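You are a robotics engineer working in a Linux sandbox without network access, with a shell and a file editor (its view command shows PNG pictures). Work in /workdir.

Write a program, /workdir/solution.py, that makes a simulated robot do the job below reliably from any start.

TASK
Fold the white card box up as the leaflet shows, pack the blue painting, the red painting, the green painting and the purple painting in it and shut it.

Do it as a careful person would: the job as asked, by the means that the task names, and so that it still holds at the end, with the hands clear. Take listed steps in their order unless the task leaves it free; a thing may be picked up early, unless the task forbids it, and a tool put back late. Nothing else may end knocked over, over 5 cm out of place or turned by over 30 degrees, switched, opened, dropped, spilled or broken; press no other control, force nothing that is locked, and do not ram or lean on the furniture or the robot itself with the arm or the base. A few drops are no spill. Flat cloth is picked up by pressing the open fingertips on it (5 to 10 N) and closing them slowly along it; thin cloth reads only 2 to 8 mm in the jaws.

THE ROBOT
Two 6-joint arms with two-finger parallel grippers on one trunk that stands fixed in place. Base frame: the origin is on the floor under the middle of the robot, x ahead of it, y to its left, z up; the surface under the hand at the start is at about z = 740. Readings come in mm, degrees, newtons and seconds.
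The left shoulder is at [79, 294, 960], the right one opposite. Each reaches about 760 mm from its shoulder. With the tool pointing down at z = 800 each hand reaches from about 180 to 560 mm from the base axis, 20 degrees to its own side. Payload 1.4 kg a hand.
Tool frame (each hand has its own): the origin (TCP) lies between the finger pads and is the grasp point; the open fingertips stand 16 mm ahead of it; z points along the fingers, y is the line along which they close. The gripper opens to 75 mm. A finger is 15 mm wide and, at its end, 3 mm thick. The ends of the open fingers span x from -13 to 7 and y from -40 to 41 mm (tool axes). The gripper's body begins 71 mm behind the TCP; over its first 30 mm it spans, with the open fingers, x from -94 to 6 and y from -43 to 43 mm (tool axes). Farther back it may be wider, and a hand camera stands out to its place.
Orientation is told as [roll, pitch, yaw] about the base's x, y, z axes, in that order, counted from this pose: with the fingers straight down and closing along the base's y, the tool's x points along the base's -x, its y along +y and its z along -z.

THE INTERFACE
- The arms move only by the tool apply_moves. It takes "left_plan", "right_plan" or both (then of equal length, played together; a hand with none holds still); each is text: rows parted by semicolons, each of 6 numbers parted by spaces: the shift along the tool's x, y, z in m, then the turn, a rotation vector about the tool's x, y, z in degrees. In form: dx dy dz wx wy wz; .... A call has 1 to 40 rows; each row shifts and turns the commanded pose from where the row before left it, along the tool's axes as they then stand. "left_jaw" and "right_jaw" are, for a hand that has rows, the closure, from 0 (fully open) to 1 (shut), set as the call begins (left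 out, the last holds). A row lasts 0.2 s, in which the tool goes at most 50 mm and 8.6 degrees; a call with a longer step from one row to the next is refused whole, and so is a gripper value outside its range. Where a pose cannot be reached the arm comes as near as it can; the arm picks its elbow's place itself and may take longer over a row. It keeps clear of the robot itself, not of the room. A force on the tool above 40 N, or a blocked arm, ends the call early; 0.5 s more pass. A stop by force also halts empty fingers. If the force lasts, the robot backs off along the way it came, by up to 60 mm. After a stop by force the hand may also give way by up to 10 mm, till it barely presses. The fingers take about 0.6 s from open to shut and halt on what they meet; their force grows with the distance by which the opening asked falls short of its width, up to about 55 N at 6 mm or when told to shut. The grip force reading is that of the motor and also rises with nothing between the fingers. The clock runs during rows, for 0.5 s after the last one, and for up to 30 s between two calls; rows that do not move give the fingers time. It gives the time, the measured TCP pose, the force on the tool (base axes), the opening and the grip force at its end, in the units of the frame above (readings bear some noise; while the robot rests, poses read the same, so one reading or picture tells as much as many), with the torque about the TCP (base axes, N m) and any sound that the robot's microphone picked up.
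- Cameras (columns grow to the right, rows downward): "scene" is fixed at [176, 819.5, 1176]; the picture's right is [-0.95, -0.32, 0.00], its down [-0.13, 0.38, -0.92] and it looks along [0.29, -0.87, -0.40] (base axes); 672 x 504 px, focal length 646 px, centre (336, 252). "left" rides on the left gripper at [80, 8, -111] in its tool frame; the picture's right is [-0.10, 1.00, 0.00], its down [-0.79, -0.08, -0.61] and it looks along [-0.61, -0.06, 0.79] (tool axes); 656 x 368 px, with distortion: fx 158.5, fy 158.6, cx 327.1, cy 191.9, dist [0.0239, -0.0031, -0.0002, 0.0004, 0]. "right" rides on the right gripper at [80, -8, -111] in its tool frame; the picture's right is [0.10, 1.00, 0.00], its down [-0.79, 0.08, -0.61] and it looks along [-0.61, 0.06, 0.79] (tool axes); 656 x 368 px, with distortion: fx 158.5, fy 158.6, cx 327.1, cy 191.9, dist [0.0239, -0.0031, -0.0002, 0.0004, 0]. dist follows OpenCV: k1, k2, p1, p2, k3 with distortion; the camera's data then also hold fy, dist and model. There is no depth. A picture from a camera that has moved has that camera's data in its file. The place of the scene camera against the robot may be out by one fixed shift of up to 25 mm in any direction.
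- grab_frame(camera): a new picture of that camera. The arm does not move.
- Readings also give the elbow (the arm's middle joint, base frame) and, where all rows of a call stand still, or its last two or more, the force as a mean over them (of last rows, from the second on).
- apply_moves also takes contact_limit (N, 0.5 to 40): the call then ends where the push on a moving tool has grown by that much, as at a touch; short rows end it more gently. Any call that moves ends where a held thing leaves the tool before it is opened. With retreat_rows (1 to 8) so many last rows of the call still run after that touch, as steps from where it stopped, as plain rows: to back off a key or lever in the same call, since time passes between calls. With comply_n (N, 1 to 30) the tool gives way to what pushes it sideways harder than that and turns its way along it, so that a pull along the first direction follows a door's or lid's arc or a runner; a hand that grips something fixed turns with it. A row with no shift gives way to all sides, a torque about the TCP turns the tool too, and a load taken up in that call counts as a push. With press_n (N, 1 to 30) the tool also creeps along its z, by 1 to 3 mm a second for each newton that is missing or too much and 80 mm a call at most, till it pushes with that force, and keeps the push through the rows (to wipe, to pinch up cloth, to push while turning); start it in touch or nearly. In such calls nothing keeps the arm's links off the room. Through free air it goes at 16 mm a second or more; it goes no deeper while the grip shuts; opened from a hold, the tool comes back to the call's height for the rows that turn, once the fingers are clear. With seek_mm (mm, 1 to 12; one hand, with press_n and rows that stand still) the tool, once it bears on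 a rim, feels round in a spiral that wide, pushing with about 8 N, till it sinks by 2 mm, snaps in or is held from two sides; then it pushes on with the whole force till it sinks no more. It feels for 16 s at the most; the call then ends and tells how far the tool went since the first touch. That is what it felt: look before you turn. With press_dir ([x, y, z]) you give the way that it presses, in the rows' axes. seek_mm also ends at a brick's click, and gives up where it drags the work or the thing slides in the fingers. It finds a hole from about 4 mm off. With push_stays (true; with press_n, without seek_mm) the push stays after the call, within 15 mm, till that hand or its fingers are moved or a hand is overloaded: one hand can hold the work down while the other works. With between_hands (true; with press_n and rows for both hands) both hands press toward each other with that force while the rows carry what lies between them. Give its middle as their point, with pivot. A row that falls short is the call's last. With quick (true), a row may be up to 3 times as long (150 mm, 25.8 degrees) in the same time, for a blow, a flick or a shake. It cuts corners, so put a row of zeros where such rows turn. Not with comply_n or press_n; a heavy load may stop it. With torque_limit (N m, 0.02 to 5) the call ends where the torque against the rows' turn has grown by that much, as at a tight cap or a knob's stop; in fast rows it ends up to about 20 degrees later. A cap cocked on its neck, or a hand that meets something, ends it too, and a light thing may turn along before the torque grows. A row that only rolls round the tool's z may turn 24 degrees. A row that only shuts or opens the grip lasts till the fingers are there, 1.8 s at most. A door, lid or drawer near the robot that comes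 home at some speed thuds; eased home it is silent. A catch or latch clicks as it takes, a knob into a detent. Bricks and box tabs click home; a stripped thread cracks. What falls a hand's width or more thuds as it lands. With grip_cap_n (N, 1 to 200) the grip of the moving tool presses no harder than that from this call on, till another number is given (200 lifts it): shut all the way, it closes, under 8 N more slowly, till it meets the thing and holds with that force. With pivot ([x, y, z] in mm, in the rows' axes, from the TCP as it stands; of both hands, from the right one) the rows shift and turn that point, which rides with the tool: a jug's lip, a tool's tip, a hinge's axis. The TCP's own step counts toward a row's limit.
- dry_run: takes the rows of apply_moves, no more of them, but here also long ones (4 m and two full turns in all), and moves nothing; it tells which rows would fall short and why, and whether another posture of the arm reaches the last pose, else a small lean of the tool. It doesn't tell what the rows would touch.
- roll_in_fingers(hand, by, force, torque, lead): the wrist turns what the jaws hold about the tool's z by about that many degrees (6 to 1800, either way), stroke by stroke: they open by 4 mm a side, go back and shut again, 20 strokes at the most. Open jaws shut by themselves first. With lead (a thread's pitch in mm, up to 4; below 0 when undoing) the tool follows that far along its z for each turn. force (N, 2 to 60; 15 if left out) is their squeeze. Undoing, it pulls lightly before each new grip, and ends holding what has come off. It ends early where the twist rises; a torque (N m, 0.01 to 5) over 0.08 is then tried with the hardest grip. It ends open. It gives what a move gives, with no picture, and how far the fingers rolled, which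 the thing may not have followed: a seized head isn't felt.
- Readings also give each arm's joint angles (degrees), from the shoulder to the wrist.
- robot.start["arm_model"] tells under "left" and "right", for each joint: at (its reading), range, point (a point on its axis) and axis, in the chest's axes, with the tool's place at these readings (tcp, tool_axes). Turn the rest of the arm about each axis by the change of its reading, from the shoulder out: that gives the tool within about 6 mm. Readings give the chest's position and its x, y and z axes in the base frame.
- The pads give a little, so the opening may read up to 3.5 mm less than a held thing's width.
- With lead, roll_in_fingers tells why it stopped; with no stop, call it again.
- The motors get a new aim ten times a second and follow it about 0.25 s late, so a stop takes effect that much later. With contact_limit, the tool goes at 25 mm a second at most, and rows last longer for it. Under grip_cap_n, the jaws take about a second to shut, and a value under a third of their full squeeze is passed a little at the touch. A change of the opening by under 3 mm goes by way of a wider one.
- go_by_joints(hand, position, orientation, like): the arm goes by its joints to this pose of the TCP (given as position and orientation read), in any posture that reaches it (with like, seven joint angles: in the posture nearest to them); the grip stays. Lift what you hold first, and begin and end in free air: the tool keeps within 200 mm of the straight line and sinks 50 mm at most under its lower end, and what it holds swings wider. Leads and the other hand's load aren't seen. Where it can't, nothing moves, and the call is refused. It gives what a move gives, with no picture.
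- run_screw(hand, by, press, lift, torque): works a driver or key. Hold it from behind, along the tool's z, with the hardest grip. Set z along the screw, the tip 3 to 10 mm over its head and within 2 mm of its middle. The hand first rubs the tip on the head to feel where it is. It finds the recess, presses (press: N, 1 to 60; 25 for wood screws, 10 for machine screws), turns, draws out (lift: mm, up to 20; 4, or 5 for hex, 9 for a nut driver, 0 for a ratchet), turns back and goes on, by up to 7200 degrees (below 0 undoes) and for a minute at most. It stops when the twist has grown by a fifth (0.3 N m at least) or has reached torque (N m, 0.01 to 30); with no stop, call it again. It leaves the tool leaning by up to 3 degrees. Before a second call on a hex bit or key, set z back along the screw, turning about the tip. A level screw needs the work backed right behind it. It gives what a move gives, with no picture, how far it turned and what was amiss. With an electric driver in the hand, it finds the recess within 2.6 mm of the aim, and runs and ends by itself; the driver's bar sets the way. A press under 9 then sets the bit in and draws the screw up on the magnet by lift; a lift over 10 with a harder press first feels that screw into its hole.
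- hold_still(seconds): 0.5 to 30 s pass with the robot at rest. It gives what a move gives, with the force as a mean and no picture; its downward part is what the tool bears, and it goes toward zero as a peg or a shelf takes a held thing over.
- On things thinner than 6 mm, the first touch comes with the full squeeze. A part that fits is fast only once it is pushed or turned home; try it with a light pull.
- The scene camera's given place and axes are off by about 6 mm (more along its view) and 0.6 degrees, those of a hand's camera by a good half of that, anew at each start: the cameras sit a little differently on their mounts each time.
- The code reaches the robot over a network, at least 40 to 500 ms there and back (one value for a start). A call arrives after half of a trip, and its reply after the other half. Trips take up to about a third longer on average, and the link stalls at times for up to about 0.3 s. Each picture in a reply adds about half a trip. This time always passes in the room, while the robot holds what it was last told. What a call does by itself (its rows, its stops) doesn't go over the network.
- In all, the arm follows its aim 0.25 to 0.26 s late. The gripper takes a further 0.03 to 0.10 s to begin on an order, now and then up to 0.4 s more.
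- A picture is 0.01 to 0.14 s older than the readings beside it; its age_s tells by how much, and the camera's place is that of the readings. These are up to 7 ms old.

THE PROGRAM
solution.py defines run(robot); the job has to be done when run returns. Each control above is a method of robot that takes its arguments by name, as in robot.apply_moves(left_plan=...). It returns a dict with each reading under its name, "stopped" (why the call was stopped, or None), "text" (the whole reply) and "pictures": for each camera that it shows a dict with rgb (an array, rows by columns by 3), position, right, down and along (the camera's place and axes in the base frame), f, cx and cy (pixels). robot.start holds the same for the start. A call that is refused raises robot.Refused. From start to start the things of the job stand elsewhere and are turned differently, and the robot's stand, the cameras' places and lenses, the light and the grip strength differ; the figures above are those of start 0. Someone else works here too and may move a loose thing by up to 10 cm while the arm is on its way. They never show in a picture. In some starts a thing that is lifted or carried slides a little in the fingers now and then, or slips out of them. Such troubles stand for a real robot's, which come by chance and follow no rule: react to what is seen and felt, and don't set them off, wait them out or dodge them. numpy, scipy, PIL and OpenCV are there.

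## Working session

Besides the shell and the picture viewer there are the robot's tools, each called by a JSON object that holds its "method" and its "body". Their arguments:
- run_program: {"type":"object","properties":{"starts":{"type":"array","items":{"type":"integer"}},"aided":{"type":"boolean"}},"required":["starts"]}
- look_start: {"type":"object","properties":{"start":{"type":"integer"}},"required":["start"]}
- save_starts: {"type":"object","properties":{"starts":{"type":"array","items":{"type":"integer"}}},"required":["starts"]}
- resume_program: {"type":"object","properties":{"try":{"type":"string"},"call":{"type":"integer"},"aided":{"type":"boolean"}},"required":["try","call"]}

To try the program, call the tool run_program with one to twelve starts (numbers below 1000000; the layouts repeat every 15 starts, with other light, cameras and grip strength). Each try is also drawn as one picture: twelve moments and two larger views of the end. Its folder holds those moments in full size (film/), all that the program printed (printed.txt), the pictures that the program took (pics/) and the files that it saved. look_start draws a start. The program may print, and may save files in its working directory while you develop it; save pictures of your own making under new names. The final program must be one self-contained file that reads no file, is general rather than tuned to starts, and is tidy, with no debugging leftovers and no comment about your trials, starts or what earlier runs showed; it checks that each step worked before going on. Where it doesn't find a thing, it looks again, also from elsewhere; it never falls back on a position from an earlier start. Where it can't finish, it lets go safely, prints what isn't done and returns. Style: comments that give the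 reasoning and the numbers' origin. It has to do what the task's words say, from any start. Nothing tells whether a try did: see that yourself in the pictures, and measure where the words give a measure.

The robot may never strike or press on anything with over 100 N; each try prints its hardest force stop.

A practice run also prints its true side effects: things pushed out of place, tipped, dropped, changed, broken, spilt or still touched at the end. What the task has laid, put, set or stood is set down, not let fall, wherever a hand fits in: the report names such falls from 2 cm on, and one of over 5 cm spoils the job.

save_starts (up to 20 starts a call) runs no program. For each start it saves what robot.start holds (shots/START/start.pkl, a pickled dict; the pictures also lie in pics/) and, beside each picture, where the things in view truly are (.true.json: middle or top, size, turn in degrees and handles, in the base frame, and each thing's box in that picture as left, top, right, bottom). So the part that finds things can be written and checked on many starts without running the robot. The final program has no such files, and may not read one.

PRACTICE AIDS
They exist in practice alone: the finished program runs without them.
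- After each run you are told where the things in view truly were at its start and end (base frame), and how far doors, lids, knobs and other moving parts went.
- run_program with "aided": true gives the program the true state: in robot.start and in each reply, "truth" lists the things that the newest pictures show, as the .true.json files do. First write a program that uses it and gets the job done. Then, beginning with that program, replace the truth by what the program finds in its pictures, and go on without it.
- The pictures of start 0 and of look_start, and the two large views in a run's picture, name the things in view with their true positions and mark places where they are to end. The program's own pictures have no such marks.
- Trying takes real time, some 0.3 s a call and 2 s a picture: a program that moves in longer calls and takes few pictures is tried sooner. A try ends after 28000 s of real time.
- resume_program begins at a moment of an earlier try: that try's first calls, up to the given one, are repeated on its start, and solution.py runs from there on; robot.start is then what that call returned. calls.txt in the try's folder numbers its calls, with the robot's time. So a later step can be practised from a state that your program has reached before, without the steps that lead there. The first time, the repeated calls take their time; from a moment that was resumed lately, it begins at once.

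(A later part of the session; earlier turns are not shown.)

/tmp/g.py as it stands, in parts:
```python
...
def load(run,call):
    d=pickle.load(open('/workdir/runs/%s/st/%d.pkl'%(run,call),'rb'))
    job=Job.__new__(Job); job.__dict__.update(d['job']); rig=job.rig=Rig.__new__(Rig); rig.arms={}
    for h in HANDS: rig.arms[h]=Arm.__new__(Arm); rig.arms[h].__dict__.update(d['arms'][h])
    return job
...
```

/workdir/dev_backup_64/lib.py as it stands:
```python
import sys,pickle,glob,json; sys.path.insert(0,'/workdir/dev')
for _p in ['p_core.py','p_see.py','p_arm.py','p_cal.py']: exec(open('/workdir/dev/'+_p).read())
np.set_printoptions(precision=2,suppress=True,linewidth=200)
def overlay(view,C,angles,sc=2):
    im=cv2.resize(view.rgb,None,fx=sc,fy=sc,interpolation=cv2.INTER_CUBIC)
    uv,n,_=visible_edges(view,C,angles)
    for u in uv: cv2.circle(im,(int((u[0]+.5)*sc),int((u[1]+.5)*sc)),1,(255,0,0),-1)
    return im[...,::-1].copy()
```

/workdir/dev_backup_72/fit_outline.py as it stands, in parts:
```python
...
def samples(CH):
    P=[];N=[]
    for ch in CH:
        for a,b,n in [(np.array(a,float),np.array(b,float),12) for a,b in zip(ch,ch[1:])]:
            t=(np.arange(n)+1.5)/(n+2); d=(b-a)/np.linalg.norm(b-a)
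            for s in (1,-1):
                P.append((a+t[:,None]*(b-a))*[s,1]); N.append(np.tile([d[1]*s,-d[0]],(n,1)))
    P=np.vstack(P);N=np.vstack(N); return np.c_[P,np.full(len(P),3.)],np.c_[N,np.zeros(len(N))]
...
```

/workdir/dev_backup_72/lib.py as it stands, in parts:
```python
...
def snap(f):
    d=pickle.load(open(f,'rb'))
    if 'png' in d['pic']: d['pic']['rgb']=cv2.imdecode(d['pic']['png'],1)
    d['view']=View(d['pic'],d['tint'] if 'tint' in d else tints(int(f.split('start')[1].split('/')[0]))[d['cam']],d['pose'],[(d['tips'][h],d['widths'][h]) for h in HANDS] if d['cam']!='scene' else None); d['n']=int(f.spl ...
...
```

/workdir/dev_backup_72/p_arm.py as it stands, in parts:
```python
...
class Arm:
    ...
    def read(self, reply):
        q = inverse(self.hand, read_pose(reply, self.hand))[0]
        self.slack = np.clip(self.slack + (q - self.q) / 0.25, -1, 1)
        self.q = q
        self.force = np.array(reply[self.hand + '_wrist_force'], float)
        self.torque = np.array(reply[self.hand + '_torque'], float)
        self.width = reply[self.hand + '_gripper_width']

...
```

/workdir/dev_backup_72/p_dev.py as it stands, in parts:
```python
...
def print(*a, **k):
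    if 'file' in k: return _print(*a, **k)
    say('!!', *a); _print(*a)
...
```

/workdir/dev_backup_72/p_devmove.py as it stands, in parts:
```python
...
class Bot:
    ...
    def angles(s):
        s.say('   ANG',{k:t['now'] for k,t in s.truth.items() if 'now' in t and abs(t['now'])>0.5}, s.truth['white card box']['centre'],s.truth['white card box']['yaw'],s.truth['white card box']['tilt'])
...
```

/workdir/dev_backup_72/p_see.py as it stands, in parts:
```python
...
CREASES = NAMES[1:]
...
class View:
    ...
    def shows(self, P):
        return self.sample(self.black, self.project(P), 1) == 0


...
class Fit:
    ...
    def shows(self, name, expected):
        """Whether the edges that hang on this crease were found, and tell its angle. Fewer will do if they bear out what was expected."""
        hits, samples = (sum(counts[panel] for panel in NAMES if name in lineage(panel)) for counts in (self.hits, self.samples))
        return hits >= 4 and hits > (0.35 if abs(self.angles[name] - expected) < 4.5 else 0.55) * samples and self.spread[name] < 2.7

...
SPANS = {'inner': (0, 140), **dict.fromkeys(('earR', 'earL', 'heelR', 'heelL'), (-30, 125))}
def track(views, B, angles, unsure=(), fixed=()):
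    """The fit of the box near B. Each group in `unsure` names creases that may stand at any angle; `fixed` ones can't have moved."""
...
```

```bash
cd /workdir/dev; cat > /tmp/ti.py <<'E'
import sys; sys.path.insert(0,'/workdir/dev')
from lib import *
import re
SPANS['front']=(0,100)
n=0
for D in sorted(glob.glob('/workdir/runs/07[012]_*')):
    log=open(D+'/log.txt').read(); k=0
    for c in [int(c) for c in re.findall(r'#(\d+) LOOK',log)]:
        try: ds=[snap(D+'/snap_%03d.pkl'%k) for k in (c-1,c)]
        except Exception: continue
        d=ds[1]; a={**dict.fromkeys(CREASES,0.0),**d['ang']}; b=d['truth']['white card box']
        if not (30<a['front']<70 and a['top']>30) or np.linalg.norm(d['B'][:2,3]-b['centre'][:2])>25: continue
        k+=1
        if k>4: break
        est={**a,'front':51,'top':47,'inner':25}
        out=[]
        for unsure in ([('front','inner')],[('inner',)]):
            e=dict(est)
            if len(unsure[0])==1: e['front']=a['front']
            f=track([x['view'] for x in ds],d['B'],e,unsure,('top','inner'))
            out.append('front%s%.0f bend%s%.0f sp%.1f h%d/%d'%('=' if f.shows('front',51) else '?',f.angles['front'],'=' if f.shows('inner',25) else '?',f.angles['top']+f.angles['inner'],f.spread['inner'],f.hits['inner'],f.samples['inner']))
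        print(D[-11:],c,'true %.0f %.0f |'%(a['front'],a['top']+a['inner']),' | '.join(out))
E
python3 /tmp/ti.py
```

```text
/070_start0 416 true 51 54 | front?46 bend?88 sp4.2 h52/89 | front=51 bend?57 sp1.4 h27/65
/070_start0 421 true 51 54 | front=46 bend?86 sp5.1 h52/62 | front?51 bend?92 sp3.7 h5/66
/070_start0 426 true 51 54 | front=52 bend?147 sp1.5 h31/77 | front=52 bend?147 sp1.5 h31/77
/070_start0 431 true 51 54 | front=52 bend?185 sp0.8 h23/75 | front=53 bend?171 sp0.9 h31/78
/070_start1 377 true 51 63 | front=47 bend=86 sp1.6 h55/85 | front=51 bend=62 sp1.4 h53/59
/070_start1 382 true 51 63 | front=51 bend=63 sp1.2 h59/64 | front=51 bend=62 sp1.2 h58/64
/070_start1 389 true 50 63 | front=48 bend=117 sp0.9 h90/148 | front=51 bend=60 sp1.0 h54/79
/070_start1 392 true 50 63 | front?48 bend?84 sp2.0 h30/69 | front=53 bend=112 sp1.2 h83/123
/070_start4 358 true 52 53 | front=51 bend?110 sp1.5 h25/107 | front=51 bend?56 sp1.4 h27/65
/070_start4 363 true 52 53 | front=50 bend?95 sp5.2 h5/61 | front=50 bend=58 sp2.0 h36/50
/070_start4 367 true 52 53 | front=50 bend?93 sp4.2 h5/63 | front=51 bend=58 sp2.0 h38/51
/070_start4 372 true 52 53 | front=50 bend?111 sp1.4 h31/108 | front=50 bend?56 sp1.4 h27/66
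/070_start7 354 true 52 112 | front=53 bend=110 sp0.9 h101/108 | front=53 bend=111 sp0.9 h104/108
/070_start7 358 true 52 112 | front=52 bend=112 sp1.1 h104/124 | front=52 bend=112 sp1.1 h104/125
/070_start7 363 true 52 112 | front=52 bend=112 sp1.5 h91/106 | front=52 bend=112 sp1.5 h92/106
/070_start7 368 true 52 112 | front=53 bend=112 sp1.2 h71/91 | front=52 bend=112 sp1.2 h72/91
071_start19 393 true 52 53 | front=51 bend?112 sp1.4 h32/110 | front=52 bend?55 sp1.6 h32/68
071_start19 398 true 52 53 | front?50 bend?89 sp5.0 h2/59 | front=51 bend=57 sp1.8 h38/47
071_start19 403 true 52 53 | front=53 bend=52 sp1.6 h27/39 | front=53 bend=53 sp1.6 h27/40
071_start19 408 true 52 53 | front?43 bend?62 sp1.9 h21/39 | front=52 bend=53 sp1.6 h25/38
071_start23 451 true 50 73 | front=51 bend=73 sp1.2 h57/65 | front=51 bend=73 sp1.2 h57/64
071_start23 456 true 50 73 | front=51 bend=73 sp2.0 h39/45 | front=50 bend?84 sp3.4 h24/34
071_start23 461 true 50 73 | front=50 bend?90 sp4.6 h40/58 | front=50 bend?86 sp2.8 h14/26
071_start23 466 true 50 73 | front=50 bend?89 sp5.1 h33/99 | front=50 bend?92 sp5.2 h32/121
071_start28 413 true 51 76 | front=52 bend=77 sp1.1 h55/64 | front=51 bend?168 sp0.9 h46/128
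071_start28 419 true 51 76 | front=52 bend?85 sp3.8 h32/39 | front=52 bend=86 sp2.6 h32/39
071_start28 424 true 51 76 | front=51 bend?86 sp4.2 h24/33 | front=51 bend?86 sp4.1 h24/33
071_start28 429 true 51 76 | front=52 bend?86 sp3.2 h16/21 | front=52 bend?87 sp3.5 h31/57
072_start23 367 true 51 52 | front=49 bend?120 sp1.4 h26/107 | front=49 bend?112 sp1.5 h25/108
072_start23 372 true 51 52 | front?49 bend?89 sp5.9 h2/64 | front=50 bend=56 sp1.9 h41/49
072_start23 377 true 51 52 | front=45 bend=59 sp1.9 h25/39 | front=50 bend=54 sp1.8 h26/39
072_start23 380 true 51 52 | front?46 bend=140 sp1.3 h53/96 | front=50 bend?142 sp1.2 h35/103
072_start25 340 true 51 50 | front?50 bend?116 sp1.5 h20/109 | front=51 bend?128 sp1.5 h25/113
072_start25 345 true 51 50 | front=49 bend?95 sp5.7 h10/68 | front=49 bend=53 sp2.1 h34/52
072_start25 350 true 51 50 | front=51 bend=52 sp1.7 h25/36 | front=51 bend=51 sp1.6 h25/36
072_start25 355 true 51 50 | front?43 bend=71 sp2.0 h26/73 | front=51 bend?100 sp2.4 h9/88
072_start28 360 true 51 87 | front=52 bend=85 sp2.2 h40/59 | front=52 bend=85 sp2.2 h40/59
072_start28 365 true 51 87 | front=53 bend=94 sp2.5 h71/101 | front=53 bend=94 sp2.4 h71/101
072_start28 370 true 51 87 | front=54 bend=95 sp1.2 h45/68 | front=53 bend=95 sp1.2 h45/68
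072_start28 375 true 51 87 | front=53 bend=87 sp1.0 h93/106 | front=53 bend=87 sp1.0 h93/106
```

```bash
cd /workdir/dev; python3 - <<'E'
import pickle,numpy as np,glob
C=[];A=[]
for s in range(30):
    d=pickle.load(open('/workdir/shots/%d/start.pkl'%s,'rb'))
    C.append(d[[k for k in d if 'chest' in k and 'pos' in k][0]]); A.append([j['point'] for j in d['arm_model']['left']['joints']][0] if 'joints' in d['arm_model']['left'] else 0)
print(np.ptp(C,axis=0),np.mean(C,0),np.ptp(A,axis=0))
print({k:(v if k!='joints' else v[:3]) for k,v in d['arm_model']['left'].items()})
E
cat mock.py | head -70; cat m1.py | head -30; rm -rf ../dev_backup_72b; cp -r ../dev ../dev_backup_72b
```

```text
[0.4 0.4 0.4] [-9.25185854e-19 -6.66666667e-03  9.60010000e+02] 0
{'at': [27.61, 10.69, 0.0, 82.62, 86.71, 89.6, 27.57], 'range': [[-148.0, 173.0], [-88.0, 118.0], [0.0, 0.0], [2.0, 175.0], [-88.0, 88.0], [2.0, 178.0], [-118.0, 118.0]], 'point': [[60.0, 300.0, -40.9], [77.7, 290.7, 0.0], [77.7, 290.7, 0.0], [121.1, 268.0, 259.4], [340.9, 153.0, 305.2], [375.9, 134.8, 231.2], [340.8, 152.9, 195.9]], 'axis': [[0.0, 0.0, -1.0], [0.4634, 0.8861, 0.0], [0.0, 0.0, 0.0], [0.4634, 0.8861, 0.0], [0.4634, 0.8861, 0.0], [0.8861, -0.4634, -0.0003], [0.0036, 0.0061, 1.0]], 'slides': [False, False, False, False, False, False, False], 'tcp': [296.3, 152.1, 65.0], 'tool_axes': [[-1.0, 0.0007, 0.0036], [0.0007, 1.0, -0.0061], [-0.0036, -0.0061, -1.0]]}
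# offline: runs solution.py against a robot that lands exactly on its aim, with perfect eyes; prints the least clearances
import os,sys,pickle,glob,json,time,numpy as np
st=int(sys.argv[1]); os.makedirs('/tmp/mock%d'%st,exist_ok=True); os.chdir('/tmp/mock%d'%st)
G={'__name__':'sol'}; exec(compile(open('/workdir/solution.py').read(),'solution.py','exec'),G); globals().update({k:v for k,v in G.items() if k not in ('__name__',)})
T={t['name']:t for f in glob.glob('/workdir/shots/%d/pics/*.true.json'%st) for t in json.load(open(f))['things']}
off=[float(v) for v in sys.argv[3:6]] or [0,0,0]
tp=lambda n: slid(flat_pose(*T[n]['centre'][:2],T[n]['yaw']),off if n[0]=='w' else [0,0,0])
class M:
    Refused=RuntimeError
    start=pickle.load(open('/workdir/shots/%d/start.pkl'%st,'rb')); w={'left':75,'right':75}; t=0
    def rep(s):
        rig=DEV['job'].rig; r={'time_s':s.t,'text':'time_s click','stopped':None,'pictures':s.start['pictures']}
        for h in HANDS:
            P=forward(h,rig[h].aim)[0]
            r[h+'_position']=P[:3,3]-TIP*P[:3,2]; r[h+'_orientation']=Ro.from_matrix(P[:3,:3]@DOWN).as_euler('xyz',degrees=True)
            r[h+'_wrist_force']=-rig[h].push[:3]; r[h+'_torque']=[0,0,0]; r[h+'_gripper_width']=max(s.w[h],46*DEV['tag'].startswith('shift'),10*DEV['tag'].startswith('roll'))
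        return r
    def apply_moves(s,**k):
        s.t+=0.5+0.2*max(len(k.get(h+'_plan','').split(';')) for h in HANDS)
        for h in s.w:
            if h+'_jaw' in k: s.w[h]=75*(1-k[h+'_jaw'])
        return s.rep()
    def grab_frame(s,camera): return s.rep()
    def go_by_joints(s,**k): return s.rep()
DEV['mock']=True
def look(job): job.unsure=[]; return True
Bench.look=look
def fake_survey(rig,B):
    for hand, postures in (('left', SURVEY), ('right', SURVEY), ('left', SURVEY[:1])):
        s, middle = SIGN[hand], ap(B, [0, 10, 0]); R = rot(Z, np.degrees(np.arctan2(*(middle - arm_base(hand))[1::-1])))
        rig.fly({other(hand): PARK[other(hand)]})
        for ahead, aside, height, turn, pitch, roll in postures: rig.fly({hand: rig.reachable(hand, tf(R, middle) @ tool([ahead, s * aside, height], s * turn, pitch, s * roll), PARK[other(hand)])})
def cal(job):
    DEV['tag']='cal'; job.B=tp('white card box'); fake_survey(job.rig,job.B); job.paintings={c:tp(c+' painting') for c in HUES}
Job.calibrate=cal
def sight(job,hand,colour,P,within): job.paintings[colour]=P; return P
Folder.sight=sight
if len(sys.argv)>2 and sys.argv[2]!='-': DEV['until']=sys.argv[2]
t=time.time(); G['run'](M())
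bad=[(k,v) for k,v in DEV.get('min',{}).items() if os.environ.get('ALL') or v[0]<12 or v[1]<12 or v[2]<10 or v[3]<2 or v[4]<0]
print=_print
print('start',st,'sim %.0f cpu %.0f'%(DEV['t'],time.time()-t),'; '.join('%s h%.0f t%.0f tr%.0f j%.0f r%.0f'%(k,*v) for k,v in bad))
# m1.py: clearances of single skills at given places, on the mock robot
import os,sys
src=open('/workdir/dev/mock.py').read().split("if len(sys.argv)>2")[0]; sys.argv=['x','0']; exec(src)
def trial(place,angles,f):
    job=G['Job'](G['Spy'](M())); DEV['min']={}; job.B=flat_pose(*place); job.angles.update(angles); job.paintings={}
    for h in HANDS: job.rig[h].told=PARK[h]; job.rig[h].aim=job.rig[h].q=inverse(h,PARK[h])[0]
    try: f(job)
    except Trouble as e: return str(e)
    xmax=max(ap(T,r)[:,0].max() for T,r in zip(placed(flat_pose(*place),angles),RIMS))
    return 'xmax %.0f '%xmax+'; '.join('%s h%.0f t%.0f tr%.0f j%.0f r%.0f'%(k,*v) for k,v in DEV['min'].items())
print=_print
```

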